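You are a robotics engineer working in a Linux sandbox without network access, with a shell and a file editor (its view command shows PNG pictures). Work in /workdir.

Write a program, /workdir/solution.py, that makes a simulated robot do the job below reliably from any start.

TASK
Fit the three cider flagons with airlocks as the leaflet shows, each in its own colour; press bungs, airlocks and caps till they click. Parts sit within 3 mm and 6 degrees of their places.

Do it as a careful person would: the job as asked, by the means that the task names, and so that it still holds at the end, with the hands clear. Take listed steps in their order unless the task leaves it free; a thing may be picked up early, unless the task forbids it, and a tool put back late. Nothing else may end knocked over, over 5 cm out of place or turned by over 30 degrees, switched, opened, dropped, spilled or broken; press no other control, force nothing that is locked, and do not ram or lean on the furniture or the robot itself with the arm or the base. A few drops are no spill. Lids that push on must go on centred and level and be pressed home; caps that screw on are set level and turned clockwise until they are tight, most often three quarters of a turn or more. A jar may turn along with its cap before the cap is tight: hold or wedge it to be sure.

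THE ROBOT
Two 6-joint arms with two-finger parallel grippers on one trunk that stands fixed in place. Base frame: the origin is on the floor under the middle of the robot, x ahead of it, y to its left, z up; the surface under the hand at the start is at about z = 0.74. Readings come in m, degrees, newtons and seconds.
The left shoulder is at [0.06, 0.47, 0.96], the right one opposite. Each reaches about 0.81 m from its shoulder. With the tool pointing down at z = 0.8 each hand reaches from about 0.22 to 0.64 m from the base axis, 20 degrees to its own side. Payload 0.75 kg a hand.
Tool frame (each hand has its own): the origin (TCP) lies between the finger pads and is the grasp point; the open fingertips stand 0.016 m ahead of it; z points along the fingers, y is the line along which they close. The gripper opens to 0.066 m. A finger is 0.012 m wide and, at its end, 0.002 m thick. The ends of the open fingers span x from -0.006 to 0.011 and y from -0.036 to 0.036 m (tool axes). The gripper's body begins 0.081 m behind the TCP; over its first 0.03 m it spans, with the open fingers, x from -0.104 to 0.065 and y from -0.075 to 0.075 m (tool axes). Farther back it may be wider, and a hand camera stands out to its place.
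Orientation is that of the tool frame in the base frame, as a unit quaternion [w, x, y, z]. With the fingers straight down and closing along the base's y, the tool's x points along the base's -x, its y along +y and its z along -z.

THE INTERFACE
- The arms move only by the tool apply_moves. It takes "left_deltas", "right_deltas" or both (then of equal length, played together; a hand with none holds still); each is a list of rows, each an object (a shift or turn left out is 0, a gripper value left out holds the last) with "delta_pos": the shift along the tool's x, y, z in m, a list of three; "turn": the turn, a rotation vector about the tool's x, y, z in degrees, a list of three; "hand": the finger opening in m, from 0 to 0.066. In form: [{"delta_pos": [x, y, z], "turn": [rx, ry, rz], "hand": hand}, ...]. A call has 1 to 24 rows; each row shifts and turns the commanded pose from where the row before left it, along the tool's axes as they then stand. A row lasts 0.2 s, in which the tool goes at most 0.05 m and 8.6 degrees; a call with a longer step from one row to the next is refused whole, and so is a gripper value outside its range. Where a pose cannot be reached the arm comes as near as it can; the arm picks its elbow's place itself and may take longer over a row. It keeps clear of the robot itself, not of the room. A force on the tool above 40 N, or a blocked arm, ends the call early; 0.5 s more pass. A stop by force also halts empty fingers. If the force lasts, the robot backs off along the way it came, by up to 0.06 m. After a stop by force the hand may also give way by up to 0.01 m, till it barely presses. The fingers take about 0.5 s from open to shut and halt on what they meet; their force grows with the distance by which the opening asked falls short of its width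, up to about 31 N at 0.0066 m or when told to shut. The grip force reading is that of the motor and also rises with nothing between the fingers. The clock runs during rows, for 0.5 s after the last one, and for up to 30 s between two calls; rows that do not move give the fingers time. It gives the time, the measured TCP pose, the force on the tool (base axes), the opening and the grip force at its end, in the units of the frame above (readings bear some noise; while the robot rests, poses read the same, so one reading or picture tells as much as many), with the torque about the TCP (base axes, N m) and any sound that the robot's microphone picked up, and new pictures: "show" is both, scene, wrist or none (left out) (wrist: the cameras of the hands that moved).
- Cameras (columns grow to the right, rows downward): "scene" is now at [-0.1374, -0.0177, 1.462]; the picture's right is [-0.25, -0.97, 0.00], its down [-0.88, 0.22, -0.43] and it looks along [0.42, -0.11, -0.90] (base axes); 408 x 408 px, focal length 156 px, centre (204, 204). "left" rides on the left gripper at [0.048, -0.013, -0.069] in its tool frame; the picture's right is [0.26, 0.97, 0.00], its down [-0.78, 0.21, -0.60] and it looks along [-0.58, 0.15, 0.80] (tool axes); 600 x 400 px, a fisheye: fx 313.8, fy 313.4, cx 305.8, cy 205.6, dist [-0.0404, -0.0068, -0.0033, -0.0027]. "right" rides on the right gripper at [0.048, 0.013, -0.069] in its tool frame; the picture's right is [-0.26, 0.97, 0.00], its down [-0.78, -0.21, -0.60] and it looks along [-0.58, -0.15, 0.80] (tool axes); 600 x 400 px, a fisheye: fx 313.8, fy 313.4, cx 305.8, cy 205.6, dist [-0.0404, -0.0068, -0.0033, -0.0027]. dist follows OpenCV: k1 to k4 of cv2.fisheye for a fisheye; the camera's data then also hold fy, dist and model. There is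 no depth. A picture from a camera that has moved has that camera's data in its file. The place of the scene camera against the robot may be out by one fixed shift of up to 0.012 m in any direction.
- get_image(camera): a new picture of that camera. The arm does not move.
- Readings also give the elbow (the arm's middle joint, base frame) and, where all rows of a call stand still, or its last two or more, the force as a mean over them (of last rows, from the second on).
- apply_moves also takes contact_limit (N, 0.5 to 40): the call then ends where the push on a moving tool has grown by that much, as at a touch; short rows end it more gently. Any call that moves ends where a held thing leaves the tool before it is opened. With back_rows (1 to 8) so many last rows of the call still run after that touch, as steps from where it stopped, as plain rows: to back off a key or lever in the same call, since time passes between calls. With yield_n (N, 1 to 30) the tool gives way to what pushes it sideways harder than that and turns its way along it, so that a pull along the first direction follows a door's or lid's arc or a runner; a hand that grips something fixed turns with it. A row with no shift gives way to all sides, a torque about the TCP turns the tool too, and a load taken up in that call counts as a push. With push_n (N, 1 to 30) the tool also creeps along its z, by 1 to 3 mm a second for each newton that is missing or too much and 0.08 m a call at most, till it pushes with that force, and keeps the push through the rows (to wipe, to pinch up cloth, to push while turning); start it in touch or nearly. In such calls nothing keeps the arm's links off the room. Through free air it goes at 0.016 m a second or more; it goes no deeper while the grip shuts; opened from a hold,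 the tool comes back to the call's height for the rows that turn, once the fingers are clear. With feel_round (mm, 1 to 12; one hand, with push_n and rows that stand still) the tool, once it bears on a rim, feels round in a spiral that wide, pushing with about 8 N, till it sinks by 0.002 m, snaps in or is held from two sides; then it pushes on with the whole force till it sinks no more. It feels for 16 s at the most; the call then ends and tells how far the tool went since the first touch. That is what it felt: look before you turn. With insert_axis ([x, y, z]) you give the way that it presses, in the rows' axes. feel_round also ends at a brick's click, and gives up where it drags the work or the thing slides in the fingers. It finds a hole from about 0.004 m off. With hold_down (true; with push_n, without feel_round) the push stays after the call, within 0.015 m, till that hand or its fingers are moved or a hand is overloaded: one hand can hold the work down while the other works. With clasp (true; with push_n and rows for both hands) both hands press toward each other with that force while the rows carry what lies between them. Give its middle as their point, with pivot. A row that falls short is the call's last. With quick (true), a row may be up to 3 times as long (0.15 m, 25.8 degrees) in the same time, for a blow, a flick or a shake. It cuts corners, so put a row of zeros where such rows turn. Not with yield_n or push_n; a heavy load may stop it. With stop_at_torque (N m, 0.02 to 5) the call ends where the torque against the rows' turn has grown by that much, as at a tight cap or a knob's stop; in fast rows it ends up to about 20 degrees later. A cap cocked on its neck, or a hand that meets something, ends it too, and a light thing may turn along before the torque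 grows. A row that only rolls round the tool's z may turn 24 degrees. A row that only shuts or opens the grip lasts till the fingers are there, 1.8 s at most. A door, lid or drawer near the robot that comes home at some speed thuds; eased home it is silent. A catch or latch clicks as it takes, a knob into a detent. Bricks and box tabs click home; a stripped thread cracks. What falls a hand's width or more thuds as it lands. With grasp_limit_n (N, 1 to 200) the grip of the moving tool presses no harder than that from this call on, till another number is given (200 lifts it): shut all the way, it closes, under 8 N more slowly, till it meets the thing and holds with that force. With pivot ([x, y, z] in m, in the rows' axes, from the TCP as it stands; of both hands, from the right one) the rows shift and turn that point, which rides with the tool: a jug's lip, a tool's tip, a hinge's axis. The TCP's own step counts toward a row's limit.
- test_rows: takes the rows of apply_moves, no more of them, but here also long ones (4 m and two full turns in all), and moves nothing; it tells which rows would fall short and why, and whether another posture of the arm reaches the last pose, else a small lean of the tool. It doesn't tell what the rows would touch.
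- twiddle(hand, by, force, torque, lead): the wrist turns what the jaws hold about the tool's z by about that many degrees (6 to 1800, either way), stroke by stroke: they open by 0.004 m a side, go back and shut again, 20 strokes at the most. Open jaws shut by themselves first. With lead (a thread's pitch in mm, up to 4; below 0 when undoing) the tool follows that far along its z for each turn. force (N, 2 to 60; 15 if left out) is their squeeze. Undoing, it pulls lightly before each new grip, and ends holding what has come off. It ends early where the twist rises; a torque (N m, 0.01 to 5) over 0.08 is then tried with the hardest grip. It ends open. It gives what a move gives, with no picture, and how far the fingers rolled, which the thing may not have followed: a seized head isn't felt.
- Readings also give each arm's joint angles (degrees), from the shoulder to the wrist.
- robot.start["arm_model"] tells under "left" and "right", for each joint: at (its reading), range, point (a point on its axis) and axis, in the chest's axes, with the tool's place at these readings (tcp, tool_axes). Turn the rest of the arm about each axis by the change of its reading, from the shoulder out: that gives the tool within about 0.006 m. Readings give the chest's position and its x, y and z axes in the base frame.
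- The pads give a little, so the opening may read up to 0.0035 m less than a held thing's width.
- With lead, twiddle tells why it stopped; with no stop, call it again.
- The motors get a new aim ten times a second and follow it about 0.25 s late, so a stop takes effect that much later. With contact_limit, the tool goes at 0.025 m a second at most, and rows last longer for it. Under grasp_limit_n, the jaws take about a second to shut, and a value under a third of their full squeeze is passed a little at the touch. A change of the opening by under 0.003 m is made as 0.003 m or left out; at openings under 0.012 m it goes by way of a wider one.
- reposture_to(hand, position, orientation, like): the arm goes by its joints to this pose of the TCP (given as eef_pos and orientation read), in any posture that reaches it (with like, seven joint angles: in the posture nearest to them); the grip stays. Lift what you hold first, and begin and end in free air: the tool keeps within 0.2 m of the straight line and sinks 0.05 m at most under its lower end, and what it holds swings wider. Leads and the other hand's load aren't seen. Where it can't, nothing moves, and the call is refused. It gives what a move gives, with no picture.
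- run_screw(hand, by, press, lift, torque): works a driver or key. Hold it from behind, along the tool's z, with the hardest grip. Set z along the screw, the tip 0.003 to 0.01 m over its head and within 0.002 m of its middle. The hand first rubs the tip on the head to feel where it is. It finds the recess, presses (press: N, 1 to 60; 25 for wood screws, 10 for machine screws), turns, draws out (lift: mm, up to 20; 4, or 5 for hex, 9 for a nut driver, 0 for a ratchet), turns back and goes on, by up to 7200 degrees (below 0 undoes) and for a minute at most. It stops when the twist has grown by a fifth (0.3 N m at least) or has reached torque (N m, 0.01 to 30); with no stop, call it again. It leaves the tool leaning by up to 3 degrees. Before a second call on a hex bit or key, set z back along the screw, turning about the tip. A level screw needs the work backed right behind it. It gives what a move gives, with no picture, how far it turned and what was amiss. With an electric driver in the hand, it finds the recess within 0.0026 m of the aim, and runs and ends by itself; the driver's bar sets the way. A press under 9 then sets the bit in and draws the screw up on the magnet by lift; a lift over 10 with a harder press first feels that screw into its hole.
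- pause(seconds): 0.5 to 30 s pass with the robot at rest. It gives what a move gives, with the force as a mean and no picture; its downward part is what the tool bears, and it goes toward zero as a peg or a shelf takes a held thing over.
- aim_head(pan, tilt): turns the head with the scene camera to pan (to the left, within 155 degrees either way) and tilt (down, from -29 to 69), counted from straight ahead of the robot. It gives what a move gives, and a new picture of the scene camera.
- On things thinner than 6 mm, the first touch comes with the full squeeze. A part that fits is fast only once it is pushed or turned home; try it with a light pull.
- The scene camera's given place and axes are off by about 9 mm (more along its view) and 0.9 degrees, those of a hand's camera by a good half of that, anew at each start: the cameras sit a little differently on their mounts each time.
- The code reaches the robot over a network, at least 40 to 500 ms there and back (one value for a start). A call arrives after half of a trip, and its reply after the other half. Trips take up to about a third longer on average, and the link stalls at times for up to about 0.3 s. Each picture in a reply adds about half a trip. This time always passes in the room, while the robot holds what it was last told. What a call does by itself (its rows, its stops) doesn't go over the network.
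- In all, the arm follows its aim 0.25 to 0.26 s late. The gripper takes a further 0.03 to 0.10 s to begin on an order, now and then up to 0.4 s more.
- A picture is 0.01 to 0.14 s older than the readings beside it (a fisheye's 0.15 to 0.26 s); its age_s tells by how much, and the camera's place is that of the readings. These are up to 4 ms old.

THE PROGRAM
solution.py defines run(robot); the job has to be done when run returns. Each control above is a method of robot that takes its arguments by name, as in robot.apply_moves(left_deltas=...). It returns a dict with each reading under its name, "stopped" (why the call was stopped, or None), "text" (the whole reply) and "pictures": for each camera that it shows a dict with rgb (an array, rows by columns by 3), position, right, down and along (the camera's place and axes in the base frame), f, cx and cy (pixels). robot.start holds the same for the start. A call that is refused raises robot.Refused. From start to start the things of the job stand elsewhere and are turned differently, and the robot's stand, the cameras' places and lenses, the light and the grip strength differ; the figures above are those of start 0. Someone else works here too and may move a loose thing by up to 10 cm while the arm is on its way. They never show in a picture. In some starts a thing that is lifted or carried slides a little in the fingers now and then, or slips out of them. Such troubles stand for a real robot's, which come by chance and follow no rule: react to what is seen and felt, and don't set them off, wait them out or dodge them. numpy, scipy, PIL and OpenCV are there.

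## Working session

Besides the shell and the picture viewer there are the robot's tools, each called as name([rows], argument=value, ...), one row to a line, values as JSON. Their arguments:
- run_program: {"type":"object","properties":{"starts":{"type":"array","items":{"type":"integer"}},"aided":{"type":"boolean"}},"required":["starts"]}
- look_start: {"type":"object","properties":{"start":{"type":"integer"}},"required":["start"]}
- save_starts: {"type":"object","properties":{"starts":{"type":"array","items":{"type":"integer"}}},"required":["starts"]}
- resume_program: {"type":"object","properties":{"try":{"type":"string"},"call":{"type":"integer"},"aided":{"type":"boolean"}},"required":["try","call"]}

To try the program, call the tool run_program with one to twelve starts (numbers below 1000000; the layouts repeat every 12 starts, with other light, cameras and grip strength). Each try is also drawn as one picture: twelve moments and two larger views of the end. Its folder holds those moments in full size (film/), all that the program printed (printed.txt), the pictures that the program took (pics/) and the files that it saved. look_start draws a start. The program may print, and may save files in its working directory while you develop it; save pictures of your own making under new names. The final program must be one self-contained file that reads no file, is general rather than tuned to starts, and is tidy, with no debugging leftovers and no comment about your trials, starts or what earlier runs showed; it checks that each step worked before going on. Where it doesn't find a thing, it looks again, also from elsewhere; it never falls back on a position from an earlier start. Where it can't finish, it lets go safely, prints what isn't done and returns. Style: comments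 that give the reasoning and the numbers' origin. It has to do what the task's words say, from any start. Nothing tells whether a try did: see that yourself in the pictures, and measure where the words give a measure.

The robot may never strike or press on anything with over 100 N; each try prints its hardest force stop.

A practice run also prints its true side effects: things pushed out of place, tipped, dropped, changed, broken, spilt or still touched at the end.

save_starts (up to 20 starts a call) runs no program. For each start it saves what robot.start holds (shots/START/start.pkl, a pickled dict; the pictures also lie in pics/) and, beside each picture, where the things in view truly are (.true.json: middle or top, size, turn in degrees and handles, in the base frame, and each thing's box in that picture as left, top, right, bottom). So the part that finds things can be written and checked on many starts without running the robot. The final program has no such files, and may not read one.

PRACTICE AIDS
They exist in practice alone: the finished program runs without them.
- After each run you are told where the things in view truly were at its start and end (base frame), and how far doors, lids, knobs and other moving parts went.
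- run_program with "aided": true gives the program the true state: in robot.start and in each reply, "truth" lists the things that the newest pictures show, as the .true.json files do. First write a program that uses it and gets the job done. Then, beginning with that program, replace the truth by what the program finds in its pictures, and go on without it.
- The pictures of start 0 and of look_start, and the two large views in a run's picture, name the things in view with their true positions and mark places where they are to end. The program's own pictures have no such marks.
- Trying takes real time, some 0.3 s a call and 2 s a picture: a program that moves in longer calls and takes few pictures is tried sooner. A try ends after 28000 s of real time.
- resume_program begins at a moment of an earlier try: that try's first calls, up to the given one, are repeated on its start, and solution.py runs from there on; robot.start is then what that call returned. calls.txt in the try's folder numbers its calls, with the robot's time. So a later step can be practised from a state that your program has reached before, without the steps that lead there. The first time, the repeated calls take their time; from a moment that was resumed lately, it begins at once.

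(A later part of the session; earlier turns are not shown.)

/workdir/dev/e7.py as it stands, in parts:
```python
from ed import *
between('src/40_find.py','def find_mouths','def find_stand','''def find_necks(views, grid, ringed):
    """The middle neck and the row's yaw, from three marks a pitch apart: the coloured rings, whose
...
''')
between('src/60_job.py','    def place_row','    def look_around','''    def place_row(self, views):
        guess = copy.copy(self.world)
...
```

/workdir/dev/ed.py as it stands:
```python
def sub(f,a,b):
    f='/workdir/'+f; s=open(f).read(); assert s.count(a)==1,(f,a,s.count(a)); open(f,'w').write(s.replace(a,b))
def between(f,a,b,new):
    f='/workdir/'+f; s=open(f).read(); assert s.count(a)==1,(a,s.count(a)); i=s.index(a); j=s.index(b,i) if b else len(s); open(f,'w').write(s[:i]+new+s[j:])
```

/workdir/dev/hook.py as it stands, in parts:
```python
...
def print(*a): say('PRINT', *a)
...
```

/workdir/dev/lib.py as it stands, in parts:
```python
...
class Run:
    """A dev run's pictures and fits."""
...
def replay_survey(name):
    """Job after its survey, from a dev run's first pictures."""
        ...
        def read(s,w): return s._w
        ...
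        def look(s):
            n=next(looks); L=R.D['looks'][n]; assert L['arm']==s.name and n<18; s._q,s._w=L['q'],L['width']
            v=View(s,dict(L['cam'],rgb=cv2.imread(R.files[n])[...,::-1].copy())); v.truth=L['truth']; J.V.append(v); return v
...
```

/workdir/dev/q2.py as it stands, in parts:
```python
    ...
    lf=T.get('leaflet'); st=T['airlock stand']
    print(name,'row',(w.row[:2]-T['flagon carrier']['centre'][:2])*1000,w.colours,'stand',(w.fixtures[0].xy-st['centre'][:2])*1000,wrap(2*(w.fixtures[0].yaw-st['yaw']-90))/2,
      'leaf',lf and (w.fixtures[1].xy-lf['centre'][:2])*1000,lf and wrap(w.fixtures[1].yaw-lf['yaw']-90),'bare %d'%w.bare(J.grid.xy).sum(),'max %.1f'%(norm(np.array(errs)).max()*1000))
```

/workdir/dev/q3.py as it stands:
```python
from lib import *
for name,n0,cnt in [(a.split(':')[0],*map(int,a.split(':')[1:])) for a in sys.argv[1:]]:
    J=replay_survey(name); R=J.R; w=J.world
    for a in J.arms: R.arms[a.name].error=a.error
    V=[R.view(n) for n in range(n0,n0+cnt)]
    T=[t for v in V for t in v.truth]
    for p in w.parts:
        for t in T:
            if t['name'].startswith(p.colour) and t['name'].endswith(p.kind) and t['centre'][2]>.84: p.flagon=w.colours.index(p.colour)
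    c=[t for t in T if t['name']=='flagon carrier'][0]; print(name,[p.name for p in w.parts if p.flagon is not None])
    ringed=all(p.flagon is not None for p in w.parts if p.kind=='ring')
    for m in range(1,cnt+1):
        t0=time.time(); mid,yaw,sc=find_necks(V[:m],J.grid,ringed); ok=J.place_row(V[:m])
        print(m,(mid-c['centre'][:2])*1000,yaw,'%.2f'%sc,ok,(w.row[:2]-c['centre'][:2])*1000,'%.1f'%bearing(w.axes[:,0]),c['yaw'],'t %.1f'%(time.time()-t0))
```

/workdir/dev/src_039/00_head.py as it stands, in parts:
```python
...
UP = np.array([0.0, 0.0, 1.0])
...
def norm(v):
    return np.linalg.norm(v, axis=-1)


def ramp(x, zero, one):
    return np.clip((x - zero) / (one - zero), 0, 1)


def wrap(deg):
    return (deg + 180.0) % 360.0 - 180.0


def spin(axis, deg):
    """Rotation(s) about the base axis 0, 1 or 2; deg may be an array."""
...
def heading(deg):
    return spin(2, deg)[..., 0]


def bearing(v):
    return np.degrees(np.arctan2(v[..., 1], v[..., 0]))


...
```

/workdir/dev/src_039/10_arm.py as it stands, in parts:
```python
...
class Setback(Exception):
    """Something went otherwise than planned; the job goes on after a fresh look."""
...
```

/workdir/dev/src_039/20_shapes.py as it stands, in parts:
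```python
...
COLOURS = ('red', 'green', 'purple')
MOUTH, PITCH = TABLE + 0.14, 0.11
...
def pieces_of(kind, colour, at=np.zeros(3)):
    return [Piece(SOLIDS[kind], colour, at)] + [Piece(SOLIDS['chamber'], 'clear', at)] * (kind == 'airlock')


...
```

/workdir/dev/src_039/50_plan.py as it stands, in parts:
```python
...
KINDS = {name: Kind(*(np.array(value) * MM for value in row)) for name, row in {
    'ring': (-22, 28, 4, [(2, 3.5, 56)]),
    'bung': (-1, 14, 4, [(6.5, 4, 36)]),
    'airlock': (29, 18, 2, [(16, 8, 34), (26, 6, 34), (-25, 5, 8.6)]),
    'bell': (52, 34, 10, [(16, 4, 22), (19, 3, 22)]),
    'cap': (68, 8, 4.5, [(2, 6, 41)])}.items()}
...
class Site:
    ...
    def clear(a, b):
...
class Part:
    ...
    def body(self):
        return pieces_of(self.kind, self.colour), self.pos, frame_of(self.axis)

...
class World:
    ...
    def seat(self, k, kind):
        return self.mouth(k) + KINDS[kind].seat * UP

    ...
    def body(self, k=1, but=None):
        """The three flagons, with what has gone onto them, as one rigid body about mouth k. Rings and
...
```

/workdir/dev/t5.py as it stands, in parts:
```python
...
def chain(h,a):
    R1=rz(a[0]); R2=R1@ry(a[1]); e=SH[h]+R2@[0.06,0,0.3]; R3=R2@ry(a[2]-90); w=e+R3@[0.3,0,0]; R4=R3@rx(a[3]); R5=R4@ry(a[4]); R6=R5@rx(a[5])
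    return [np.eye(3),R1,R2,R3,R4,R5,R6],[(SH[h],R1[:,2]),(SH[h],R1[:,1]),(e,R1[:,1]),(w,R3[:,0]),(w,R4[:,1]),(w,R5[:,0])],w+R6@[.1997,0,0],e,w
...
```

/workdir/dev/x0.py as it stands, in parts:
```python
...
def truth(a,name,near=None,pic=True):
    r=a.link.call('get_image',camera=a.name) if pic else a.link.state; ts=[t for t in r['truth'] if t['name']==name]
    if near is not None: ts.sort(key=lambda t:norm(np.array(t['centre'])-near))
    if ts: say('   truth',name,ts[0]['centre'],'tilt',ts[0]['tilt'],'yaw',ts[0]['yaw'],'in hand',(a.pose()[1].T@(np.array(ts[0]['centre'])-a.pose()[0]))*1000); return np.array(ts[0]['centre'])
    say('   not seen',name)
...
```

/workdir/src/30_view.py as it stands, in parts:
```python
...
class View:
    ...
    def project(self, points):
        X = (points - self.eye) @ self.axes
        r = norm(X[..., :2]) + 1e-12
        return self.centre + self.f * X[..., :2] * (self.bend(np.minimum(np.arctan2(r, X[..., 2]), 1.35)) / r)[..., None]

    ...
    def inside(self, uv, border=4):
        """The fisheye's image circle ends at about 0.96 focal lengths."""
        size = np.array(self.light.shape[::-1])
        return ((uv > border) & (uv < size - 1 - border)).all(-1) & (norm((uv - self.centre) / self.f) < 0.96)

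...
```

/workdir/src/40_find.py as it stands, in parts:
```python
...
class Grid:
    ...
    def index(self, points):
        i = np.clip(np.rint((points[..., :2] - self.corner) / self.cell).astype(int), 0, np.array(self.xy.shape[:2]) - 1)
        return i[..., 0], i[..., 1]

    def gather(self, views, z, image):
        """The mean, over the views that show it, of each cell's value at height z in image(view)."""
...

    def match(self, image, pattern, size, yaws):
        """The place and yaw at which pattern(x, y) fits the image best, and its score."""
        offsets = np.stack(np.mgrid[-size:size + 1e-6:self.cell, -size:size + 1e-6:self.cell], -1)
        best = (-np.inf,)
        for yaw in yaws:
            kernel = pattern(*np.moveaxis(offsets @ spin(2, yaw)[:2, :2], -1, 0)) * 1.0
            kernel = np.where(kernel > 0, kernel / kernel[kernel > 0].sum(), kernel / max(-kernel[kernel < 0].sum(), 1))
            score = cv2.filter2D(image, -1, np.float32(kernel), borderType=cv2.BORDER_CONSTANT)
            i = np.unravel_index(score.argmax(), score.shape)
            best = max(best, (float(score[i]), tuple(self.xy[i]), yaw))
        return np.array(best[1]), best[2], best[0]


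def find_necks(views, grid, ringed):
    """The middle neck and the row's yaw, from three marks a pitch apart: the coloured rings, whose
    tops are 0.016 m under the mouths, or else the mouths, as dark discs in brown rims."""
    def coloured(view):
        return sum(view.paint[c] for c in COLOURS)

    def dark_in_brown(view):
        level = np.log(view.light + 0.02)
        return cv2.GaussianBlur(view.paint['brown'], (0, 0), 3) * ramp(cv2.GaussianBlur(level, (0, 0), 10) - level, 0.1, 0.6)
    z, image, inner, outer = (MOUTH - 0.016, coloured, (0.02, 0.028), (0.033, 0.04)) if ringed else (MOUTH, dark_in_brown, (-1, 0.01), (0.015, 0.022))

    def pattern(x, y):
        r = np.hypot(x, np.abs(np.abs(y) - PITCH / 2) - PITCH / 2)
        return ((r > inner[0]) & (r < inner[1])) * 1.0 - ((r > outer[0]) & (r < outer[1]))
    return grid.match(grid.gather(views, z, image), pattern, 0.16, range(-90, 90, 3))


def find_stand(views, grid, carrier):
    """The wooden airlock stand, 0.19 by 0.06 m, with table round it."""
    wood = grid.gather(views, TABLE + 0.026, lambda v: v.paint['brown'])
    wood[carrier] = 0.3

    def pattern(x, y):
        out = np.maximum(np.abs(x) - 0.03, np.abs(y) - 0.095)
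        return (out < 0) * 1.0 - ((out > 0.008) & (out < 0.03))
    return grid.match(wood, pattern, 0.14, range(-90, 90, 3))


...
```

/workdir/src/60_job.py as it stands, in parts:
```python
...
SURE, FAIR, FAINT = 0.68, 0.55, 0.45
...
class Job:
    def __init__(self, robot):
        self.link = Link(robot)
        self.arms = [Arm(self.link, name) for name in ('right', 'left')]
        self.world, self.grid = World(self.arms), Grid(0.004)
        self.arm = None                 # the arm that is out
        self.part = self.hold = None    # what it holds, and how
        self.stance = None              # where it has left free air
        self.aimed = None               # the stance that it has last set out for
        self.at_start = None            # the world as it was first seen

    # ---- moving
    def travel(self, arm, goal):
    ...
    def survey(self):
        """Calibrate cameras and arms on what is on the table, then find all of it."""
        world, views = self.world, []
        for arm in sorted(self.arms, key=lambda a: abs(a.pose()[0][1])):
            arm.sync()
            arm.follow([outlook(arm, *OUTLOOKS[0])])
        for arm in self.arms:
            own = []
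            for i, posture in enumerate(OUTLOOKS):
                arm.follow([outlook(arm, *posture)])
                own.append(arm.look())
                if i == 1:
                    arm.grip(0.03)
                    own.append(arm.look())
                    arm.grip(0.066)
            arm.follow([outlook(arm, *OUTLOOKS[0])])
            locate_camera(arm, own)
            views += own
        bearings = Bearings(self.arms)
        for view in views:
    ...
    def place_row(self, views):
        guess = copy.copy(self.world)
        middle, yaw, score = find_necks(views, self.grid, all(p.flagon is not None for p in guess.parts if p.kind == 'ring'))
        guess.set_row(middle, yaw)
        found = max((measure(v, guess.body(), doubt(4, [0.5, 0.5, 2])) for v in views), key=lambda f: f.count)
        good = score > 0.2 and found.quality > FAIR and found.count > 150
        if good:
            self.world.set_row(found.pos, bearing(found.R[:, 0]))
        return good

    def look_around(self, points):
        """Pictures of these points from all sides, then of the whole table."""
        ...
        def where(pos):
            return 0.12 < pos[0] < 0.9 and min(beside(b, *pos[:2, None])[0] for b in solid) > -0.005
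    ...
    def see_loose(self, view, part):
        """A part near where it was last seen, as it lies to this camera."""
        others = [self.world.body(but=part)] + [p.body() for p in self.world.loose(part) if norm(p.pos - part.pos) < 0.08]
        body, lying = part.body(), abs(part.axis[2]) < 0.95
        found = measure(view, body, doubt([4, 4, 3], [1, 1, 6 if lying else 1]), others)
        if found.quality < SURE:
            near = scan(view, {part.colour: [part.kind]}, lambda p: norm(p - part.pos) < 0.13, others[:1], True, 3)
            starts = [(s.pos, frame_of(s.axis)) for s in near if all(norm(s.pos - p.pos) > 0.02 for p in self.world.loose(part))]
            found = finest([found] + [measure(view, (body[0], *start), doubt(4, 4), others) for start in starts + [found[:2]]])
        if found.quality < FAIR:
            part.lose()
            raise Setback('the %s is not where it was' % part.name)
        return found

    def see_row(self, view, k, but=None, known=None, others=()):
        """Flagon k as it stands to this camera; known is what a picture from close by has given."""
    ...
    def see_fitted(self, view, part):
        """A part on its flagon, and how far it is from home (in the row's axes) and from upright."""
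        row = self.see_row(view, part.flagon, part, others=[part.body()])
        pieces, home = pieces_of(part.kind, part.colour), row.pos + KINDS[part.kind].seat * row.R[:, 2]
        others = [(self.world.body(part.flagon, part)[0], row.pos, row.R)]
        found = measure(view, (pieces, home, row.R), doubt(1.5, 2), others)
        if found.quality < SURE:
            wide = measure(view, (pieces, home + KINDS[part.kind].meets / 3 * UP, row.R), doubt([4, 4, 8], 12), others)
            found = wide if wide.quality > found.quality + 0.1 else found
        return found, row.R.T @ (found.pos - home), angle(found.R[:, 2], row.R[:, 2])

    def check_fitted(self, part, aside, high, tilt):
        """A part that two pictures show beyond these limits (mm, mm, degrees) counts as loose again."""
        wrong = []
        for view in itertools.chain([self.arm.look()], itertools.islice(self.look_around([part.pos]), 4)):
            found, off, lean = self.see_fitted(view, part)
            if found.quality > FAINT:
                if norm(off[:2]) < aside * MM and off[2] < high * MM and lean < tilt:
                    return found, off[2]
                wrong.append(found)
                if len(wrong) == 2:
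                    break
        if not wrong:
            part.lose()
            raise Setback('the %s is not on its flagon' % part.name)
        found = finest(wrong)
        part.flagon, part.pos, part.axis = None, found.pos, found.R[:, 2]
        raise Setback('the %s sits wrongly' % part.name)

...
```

```bash
cd /workdir/dev; cat > e8.py <<'E'
from ed import *
sub('src/60_job.py',"good = score > 0.2 and","good = score > 0.4 and")
sub('src/60_job.py',"""        row = self.see_row(view, part.flagon, part, others=[part.body()])
        pieces, home = pieces_of(part.kind, part.colour), row.pos + KINDS[part.kind].seat * row.R[:, 2]
""","""        pieces = pieces_of(part.kind, part.colour)
        row = self.see_row(view, part.flagon, part, others=[(pieces, self.world.seat(part.flagon, part.kind), np.eye(3))])
        home = row.pos + KINDS[part.kind].seat * row.R[:, 2]
""")
sub('src/60_job.py',"""        wrong = []
        for view in itertools.chain([self.arm.look()], itertools.islice(self.look_around([part.pos]), 4)):
            found, off, lean = self.see_fitted(view, part)
""","""        wrong, home = [], self.world.seat(part.flagon, part.kind)
        views = itertools.chain([self.arm.look()], itertools.islice(self.look_around([home]), 4))
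        for view in (v for v in views if v.inside(v.project(home - 0.03 * UP))):
            found, off, lean = self.see_fitted(view, part)
""")
# milder judgement after setbacks
sub('src/60_job.py',"""        if found.quality < FAIR:
            raise Setback('the %s is not to be made out in the fingers' % part.name)""","""        # Where the light spoils every picture, a poorer fit has to do.
        if found.quality < max(FAIR - 0.04 * self.setbacks, 0.35):
            raise Setback('the %s is not to be made out in the fingers' % part.name)""")
sub('src/60_job.py',"""        self.at_start = None            # the world as it was first seen
""","""        self.at_start = None            # the world as it was first seen
        self.setbacks = 0               # how many there have been since a step last came off
""")
sub('src/60_job.py',"""                    for arm in self.arms:
                        arm.shunned.clear()
                    return
            except Setback as why:
                print('%s: %s' % (what, why))
""","""                    self.setbacks = 0
                    for arm in self.arms:
                        arm.shunned.clear()
                    return
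            except Setback as why:
                print('%s: %s' % (what, why))
                self.setbacks += 1
""")
E
python e8.py; python q3.py 031_start27:31:3 2>&1 | tail -4;  grep -n "found row" ../runs/031_start27/log.txt | head -2; python - <<'E'
from lib import *
R=Run('031_start27'); print([(n,L['call']) for n,L in enumerate(R.D['looks']) if 140<L['call']<200])
E
```

```text
031_start27 []
1 [ 35. 109.] -15 0.47 True [ 35.03 108.05] -15.3 -105.0 t 1.1
2 [ 35. 109.] -15 0.26 False [ 35.03 108.05] -15.3 -105.0 t 1.4
3 [-17.   9.] -6 0.40 True [-18.63  10.2 ] -6.9 -105.0 t 1.7
84:150 found row [460.   61.9 880. ] -15.428974080116006
101:176 found row [434.5  71.1 880. ] -6.915532576627677
[(30, 148), (31, 150), (32, 174), (33, 176), (34, 196), (35, 198)]
```

```bash
cd /workdir/dev; cat > e9.py <<'E'
from ed import *
between('src/40_find.py','def find_necks','def find_stand','''def find_necks(views, grid, ringed):
    """The middle neck and the row's yaw, from three marks a pitch apart: the coloured rings, whose
    tops are 0.016 m under the mouths, or else the mouths, as dark discs in brown rims. The score
    is that of the faintest mark, since two alone leave it open which is the middle one."""
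    def dark_in_brown(view):
        level = np.log(view.light + 0.02)
        return cv2.GaussianBlur(view.paint['brown'], (0, 0), 3) * ramp(cv2.GaussianBlur(level, (0, 0), 10) - level, 0.1, 0.6)
    if ringed:
        image = grid.gather(views, MOUTH - 0.016, lambda view: sum(view.paint[c] for c in COLOURS))
        marks = grid.response(image, lambda x, y: band(x, y, 0.02, 0.028) - band(x, y, 0.033, 0.04), 0.04, 0)
    else:
        image = grid.gather(views, MOUTH, dark_in_brown)
        marks = grid.response(image, lambda x, y: band(x, y, 0, 0.01) - band(x, y, 0.015, 0.022), 0.024, 0)
    middles, yaws = grid.xy[marks > marks.max() / 3], np.arange(-90, 90, 2)
    score = np.minimum.reduce([marks[grid.index(middles[:, None] + k * PITCH * heading(yaws + 90)[:, :2])] for k in (-1, 0, 1)])
    i, j = np.unravel_index(score.argmax(), score.shape)
    return middles[i], yaws[j], score[i, j]


''')
between('src/40_find.py','    def match(self','def find_necks','''    def response(self, image, pattern, size, yaw):
        """At each cell, the image's mean where pattern(x, y) is above zero less its mean where below."""
        offsets = np.stack(np.mgrid[-size:size + 1e-6:self.cell, -size:size + 1e-6:self.cell], -1)
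        kernel = pattern(*np.moveaxis(offsets @ spin(2, yaw)[:2, :2], -1, 0))
        kernel = np.where(kernel > 0, kernel / kernel[kernel > 0].sum(), kernel / -kernel[kernel < 0].sum())
        return cv2.filter2D(image, -1, np.float32(kernel), borderType=cv2.BORDER_CONSTANT)

    def match(self, image, pattern, size, yaws):
        """The place and yaw at which the pattern fits the image best, and its score."""
        scores = np.array([self.response(image, pattern, size, yaw) for yaw in yaws])
        k, i, j = np.unravel_index(scores.argmax(), scores.shape)
        return self.xy[i, j], yaws[k], float(scores[k, i, j])


def band(x, y, inner, outer):
    return 1.0 * (np.hypot(x, y) >= inner) * (np.hypot(x, y) < outer)


''')
E
python e9.py; cat > q3.py <<'E'
from lib import *
import re
def test(J,V,c,label):
    w=J.world; ringed=all(p.flagon is not None for p in w.parts if p.kind=='ring'); s=label
    for m in ([len(V)] if len(V)>9 else range(1,len(V)+1)):
        mid,yaw,sc=find_necks(V[:m],J.grid,ringed); ok=J.place_row(V[:m])
        s+=' | %d %.0fmm %.2f %s'%(m,norm(mid-c['centre'][:2])*1000,sc,'%.0fmm %.1f°'%(norm(w.row[:2]-c['centre'][:2])*1000,wrap(bearing(w.axes[:,0])-c['yaw']-90)) if ok else '-')
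    print(s)
for name in sys.argv[1:]:
    J=replay_survey(name); R=J.R; w=J.world; test(J,J.V,J.truth['flagon carrier'],name)
    log=open(R.dir+'/log.txt').read()
    for a in re.findall(r'(?m)^(\d+) find_row',log)[:4]:
        ns=[n for n,L in enumerate(R.D['looks']) if L['call']>int(a)][:4 if 'start28' in name and int(a)>700 else 2]; V=[R.view(n) for n in ns]; T=[t for v in V for t in v.truth]
        for p in w.parts:
            p.flagon=None
            for t in T:
                if t['name'].startswith(p.colour) and t['name'].endswith(p.kind) and t['centre'][2]>.84: p.flagon=w.colours.index(p.colour)
        test(J,V,[t for t in T if t['name']=='flagon carrier'][0],'   '+a)
E
(python q3.py 031_start{24,25,26,27,28,29} > /tmp/a.txt &  python q3.py 031_start{30,31,32,33,34,35} > /tmp/b.txt; wait); cat /tmp/a.txt /tmp/b.txt
```

```text
031_start24 | 18 2mm 0.64 3mm -0.3°
031_start25 | 18 3mm 0.73 6mm 0.4°
   238 | 1 4mm 0.43 6mm 0.5° | 2 7mm 0.50 6mm 0.5°
   279 | 1 3mm 0.38 - | 2 3mm 0.45 6mm 0.4°
031_start26 | 18 6mm 0.69 6mm -0.1°
031_start27 | 18 4mm 0.56 6mm -0.2°
   142 | 1 7mm 0.48 7mm -0.4° | 2 3mm 0.49 7mm -0.4°
   169 | 1 99mm 0.00 - | 2 8mm 0.36 -
   192 | 1 7mm 0.03 - | 2 6mm 0.55 7mm -0.6°
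   299 | 1 5mm 0.46 7mm -0.3° | 2 5mm 0.46 7mm -0.3°
031_start28 | 18 4mm 0.69 5mm -0.4°
   123 | 1 467mm 0.02 - | 2 4mm 0.49 5mm -0.6°
   143 | 1 3mm 0.22 - | 2 4mm 0.55 5mm -0.2°
   192 | 1 417mm 0.10 - | 2 5mm 0.39 -
   728 | 1 111mm 0.22 - | 2 2mm 0.40 - | 3 2mm 0.39 - | 4 2mm 0.39 -
031_start29 | 18 10mm 0.75 11mm 0.7°
031_start30 | 18 3mm 0.70 4mm 0.3°
   83 | 1 11mm 0.09 - | 2 3mm 0.27 -
   157 | 1 0mm 0.25 - | 2 0mm 0.63 3mm 0.6°
031_start31 | 18 6mm 0.71 7mm 0.6°
   66 | 1 7mm 0.44 5mm 0.3° | 2 7mm 0.48 5mm 0.3°
   132 | 1 12mm 0.00 - | 2 8mm 0.52 7mm 0.2°
031_start32 | 18 4mm 0.42 5mm -0.2°
031_start33 | 18 9mm 0.74 10mm 0.5°
   87 | 1 9mm 0.54 9mm 0.7° | 2 6mm 0.59 9mm 0.7°
   132 | 1 110mm 0.02 - | 2 7mm 0.59 8mm 1.0°
031_start34 | 18 3mm 0.67 1mm -0.1°
   59 | 1 9mm 0.00 - | 2 3mm 0.62 1mm -0.8°
   98 | 1 7mm 0.00 - | 2 6mm 0.62 4mm 0.0°
031_start35 | 18 0mm 0.67 3mm 0.1°
```

```bash
cd /workdir/dev; sed -i 's/good = score > 0.4 and/good = score > 0.27 and/' ../src/60_job.py; cat exp_lib.py mkres.py exp.py; cd ..; sh dev/build.sh
```

```text
def setup(robot):
    job=resumed(robot); w=job.world; truth=robot.get_image(camera='scene')['truth']
    c=[t for t in truth if t['name']=='green bung'][0]['centre']; w.set_row(np.array(c),0); w.colours=['purple','green','red']
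    for i,p in enumerate(w.parts):
        k=w.colours.index(p.colour) if p.colour in COLOURS else i%3; p.flagon,p.pos=k,w.seat(k,p.kind)
    return job
def zs(v,p): return [(t['centre'][2],t['tilt']) for t in v.truth if t['name'].startswith(p.colour) and 'ring' not in t['name']]
def cap_of(job,k): return [p for p in job.world.parts if p.kind=='cap' and p.flagon==k][0]
def rearm(job,k,h=4):
    w=job.world; p=cap_of(job,k)
    st=w.seat_site(p,k,holds_for(KINDS['cap'].grips),job.arms).best(); arm=st.arm
    st=st._replace(tcp=st.tcp-4.5*MM*UP); job.arrive(st,opening(st.hold.span))
    f=job.see_fitted(arm.look(),p)[0]; st=job.move_stance(w.seat(k,'cap'),f.pos,np.eye(3))
    arm.go(st.tcp+st.way[:0:-1],st.R); arm.settle(st.tcp,st.R); arm.grip(0,20)
    arm.go(st.tcp+h*MM*UP,st.R,TOUCH); say('PRINT lifted',zs(arm.look(),p))
    for z in np.arange(h-3,2,-3): arm.go(st.tcp+z*MM*UP,st.R,TOUCH)
    job.let_go(opening(st.hold.span)); job.back_out()
def above(job,k,width,shift=(0,0,0)):
    p=cap_of(job,k); PRESS['cap']=(11.5*MM,width*MM); st=job.world.press_site(p).best(); arm=st.arm
    job.arrive(st,0.02); v=arm.look(); f=job.see_fitted(v,p)[0]; arm.grip(width*MM); job.link.flagon=k
    st=job.move_stance(job.world.seat(k,'cap'),f.pos+st.R@np.array(shift)*[MM,MM,0],np.eye(3))
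    say('PRINT z',zs(v,p))
    arm.go(st.tcp+st.way[:0:-1],st.R); arm.settle(st.tcp+4*MM*UP,st.R); arm.go(st.tcp-1.5*MM*UP,st.R,TOUCH)
    return arm,st
def step(arm,F,p0,out):
    r=arm.play(arm.rows([arm.aim+arm.bend(np.array(F,float))])+[{},{}]); d=(arm.pose()[0]-p0)*1000
    out.append('%.0f(%.1f,%.1f,%.1f)%s'%(arm.force[2],*d,'<%s>'%r['heard'] if r.get('heard') else '')); 
    if r.get('heard') and not SEEN: SEEN.append(1); say('PRINT',[l for l in r['text'].split('\n') if 'heard' in l])
    return str(r.get('heard'))
SEEN=[]
def down(job,k,width=0,side=None,top=31,shift=(0,0,0),back=4):
    arm,st=above(job,k,width,shift); p0=arm.pose()[0]; out=[]; popped=False
    while arm.force[2]<top and len(out)<14 and not popped: popped='pop' in step(arm,-3.5*UP,p0,out)
    if side and not popped:
        for _ in range(back): step(arm,4*UP,p0,out)
        out.append('SIDE')
        for _ in range(16):
            popped='pop' in step(arm,np.r_[side,0]*1.0,p0,out)
            if popped: break
    if popped:
        for _ in range(4):
            if arm.force[2]<29: step(arm,-3.5*UP,p0,out)
    say('PRINT',k,width,shift,side,' '.join(out)); arm.ease(); job.back_out(); say('PRINT after',zs(arm.look(),cap_of(job,k))); return popped
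"""mkres.py RUN... : dev build + calibration of those runs + exp.py (for resume_program)"""
import sys,pickle,glob,numpy as np,re
src=''.join(open(f).read() for f in sorted(glob.glob('/workdir/src/*.py')))+open('/workdir/dev/hook.py').read()
cal={}
for run in sys.argv[2:]:
    D=pickle.load(open(f'/workdir/runs/{run}/d.pkl','rb')); cal[run]=({h:[a.tolist() for a in c] for h,c in D['cal'].items()},{c['clock']:i+1 for i,c in enumerate(D['calls'])} and [c['right_eef_pos'] for c in D['calls']][-1])
open('/workdir/solution.py','w').write(src+'\nCAL=%r\n'%cal+'''
def resumed(robot):
    robot.start['pictures']={}
    for h in ('left','right'): robot.start['pictures'].update(robot.get_image(camera=h)['pictures'])
    job=Job(robot); cal=min(CAL.values(),key=lambda c:norm(np.subtract(c[1],robot.start['right_eef_pos'])))[0]
    for a in job.arms: a.error,a.lens,a.lens_axes=(np.array(x) for x in cal[a.name])
    return job
'''+open(sys.argv[1]).read())
def setup(robot):
    job=resumed(robot); w=job.world; truth=robot.get_image(camera='scene')['truth']
    c=[t for t in truth if t['name']=='green bung'][0]['centre']; w.set_row(np.array(c),0); w.colours=['purple','green','red']
    for i,p in enumerate(w.parts):
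        k=w.colours.index(p.colour) if p.colour in COLOURS else i%3; p.flagon,p.pos=k,w.seat(k,p.kind)
    return job
def zs(v,p): return [(t['centre'][2],t['tilt']) for t in v.truth if t['name'].startswith(p.colour) and 'ring' not in t['name']]
def cap_of(job,k): return [p for p in job.world.parts if p.kind=='cap' and p.flagon==k][0]
def rearm(job,k,h=4):
    w=job.world; p=cap_of(job,k)
    st=w.seat_site(p,k,holds_for(KINDS['cap'].grips),job.arms).best(); arm=st.arm
    st=st._replace(tcp=st.tcp-4.5*MM*UP); job.arrive(st,opening(st.hold.span))
    f=job.see_fitted(arm.look(),p)[0]; st=job.move_stance(w.seat(k,'cap'),f.pos,np.eye(3))
    arm.go(st.tcp+st.way[:0:-1],st.R); arm.settle(st.tcp,st.R); arm.grip(0,20)
    arm.go(st.tcp+h*MM*UP,st.R,TOUCH); say('PRINT lifted',zs(arm.look(),p))
    for z in np.arange(h-3,2,-3): arm.go(st.tcp+z*MM*UP,st.R,TOUCH)
    job.let_go(opening(st.hold.span)); job.back_out()
def above(job,k,width,shift=(0,0,0)):
    p=cap_of(job,k); PRESS['cap']=(11.5*MM,width*MM); st=job.world.press_site(p).best(); arm=st.arm
    job.arrive(st,0.02); v=arm.look(); f=job.see_fitted(v,p)[0]; arm.grip(width*MM); job.link.flagon=k
    st=job.move_stance(job.world.seat(k,'cap'),f.pos+st.R@np.array(shift)*[MM,MM,0],np.eye(3))
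    say('PRINT z',zs(v,p))
    arm.go(st.tcp+st.way[:0:-1],st.R); arm.settle(st.tcp+4*MM*UP,st.R); arm.go(st.tcp-1.5*MM*UP,st.R,TOUCH)
    return arm,st
def step(arm,F,p0,out):
    r=arm.play(arm.rows([arm.aim+arm.bend(np.array(F,float))])+[{},{}]); d=(arm.pose()[0]-p0)*1000
    out.append('%.0f(%.1f,%.1f,%.1f)%s'%(arm.force[2],*d,'<%s>'%r['heard'] if r.get('heard') else '')); 
    if r.get('heard') and not SEEN: SEEN.append(1); say('PRINT',[l for l in r['text'].split('\n') if 'heard' in l])
    return str(r.get('heard'))
SEEN=[]
def down(job,k,width=0,side=None,top=31,shift=(0,0,0),back=4):
    arm,st=above(job,k,width,shift); p0=arm.pose()[0]; out=[]; popped=False
    while arm.force[2]<top and len(out)<14 and not popped: popped='pop' in step(arm,-3.5*UP,p0,out)
    if side and not popped:
        for _ in range(back): step(arm,4*UP,p0,out)
        out.append('SIDE')
        for _ in range(16):
            popped='pop' in step(arm,np.r_[side,0]*1.0,p0,out)
            if popped: break
    if popped:
        for _ in range(4):
            if arm.force[2]<29: step(arm,-3.5*UP,p0,out)
    say('PRINT',k,width,shift,side,' '.join(out)); arm.ease(); job.back_out(); say('PRINT after',zs(arm.look(),cap_of(job,k))); return popped
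def bung_push(job,k,lift=0):
    w=job.world; p=[p for p in w.parts if p.kind=='bung' and p.flagon==k][0]
    holds=[h for h in holds_for([(9*MM,6*MM,36*MM)]) if abs(h.R[2,2])<0.6]
    st=Site(job.arms,None,holds,w.seat(k,'bung'),UP,[b for b in w.blocks() if norm(b.xy[:2]-w.mouth(k)[:2])>.01 or b.top<.87],0.0).best(); arm=st.arm
    job.arrive(st,0.055); f=job.see_fitted(arm.look(),p)[0]; st=job.move_stance(w.seat(k,'bung'),f.pos,np.eye(3))
    arm.go(st.tcp+st.way[:0:-1],st.R); arm.settle(st.tcp,st.R); arm.grip(0); p0=arm.pose()[0]; out=[]; say('PRINT gripped',arm.read('width'),zs(arm.look(),p))
    if lift: arm.go(p0+lift*MM*UP,st.R,TOUCH); arm.go(p0,st.R,TOUCH)
    while arm.force[2]<30 and len(out)<12 and arm.pose()[0][2]>p0[2]-.008: step(arm,-3.5*UP,p0,out)
    say('PRINT bung',' '.join(out)); arm.ease(); job.let_go(.055); job.back_out(); say('PRINT after',zs(arm.look(),p))
def tap(job,k):
    arm,st=above(job,k,0); arm.go(st.tcp+12*MM*UP,st.R); down=st.R.T@-UP
    r=job.link.call('apply_moves',**{arm.name+'_deltas':[{'delta_pos':(0.030*down).tolist()},{'delta_pos':(-0.030*down).tolist()},{}]})
    say('PRINT tap',r.get('heard'),r['stopped']); job.back_out(); say('PRINT after',zs(arm.look(),cap_of(job,k)))
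def _run(robot):
    job=setup(robot)
    for f in (lambda:bung_push(job,2),lambda:bung_push(job,1),lambda:rearm(job,1),lambda:tap(job,1),lambda:tap(job,0)):
        try: f()
        except Exception: say('PRINT',traceback.format_exc()[-300:]); job.back_out()
2017 solution.py
```

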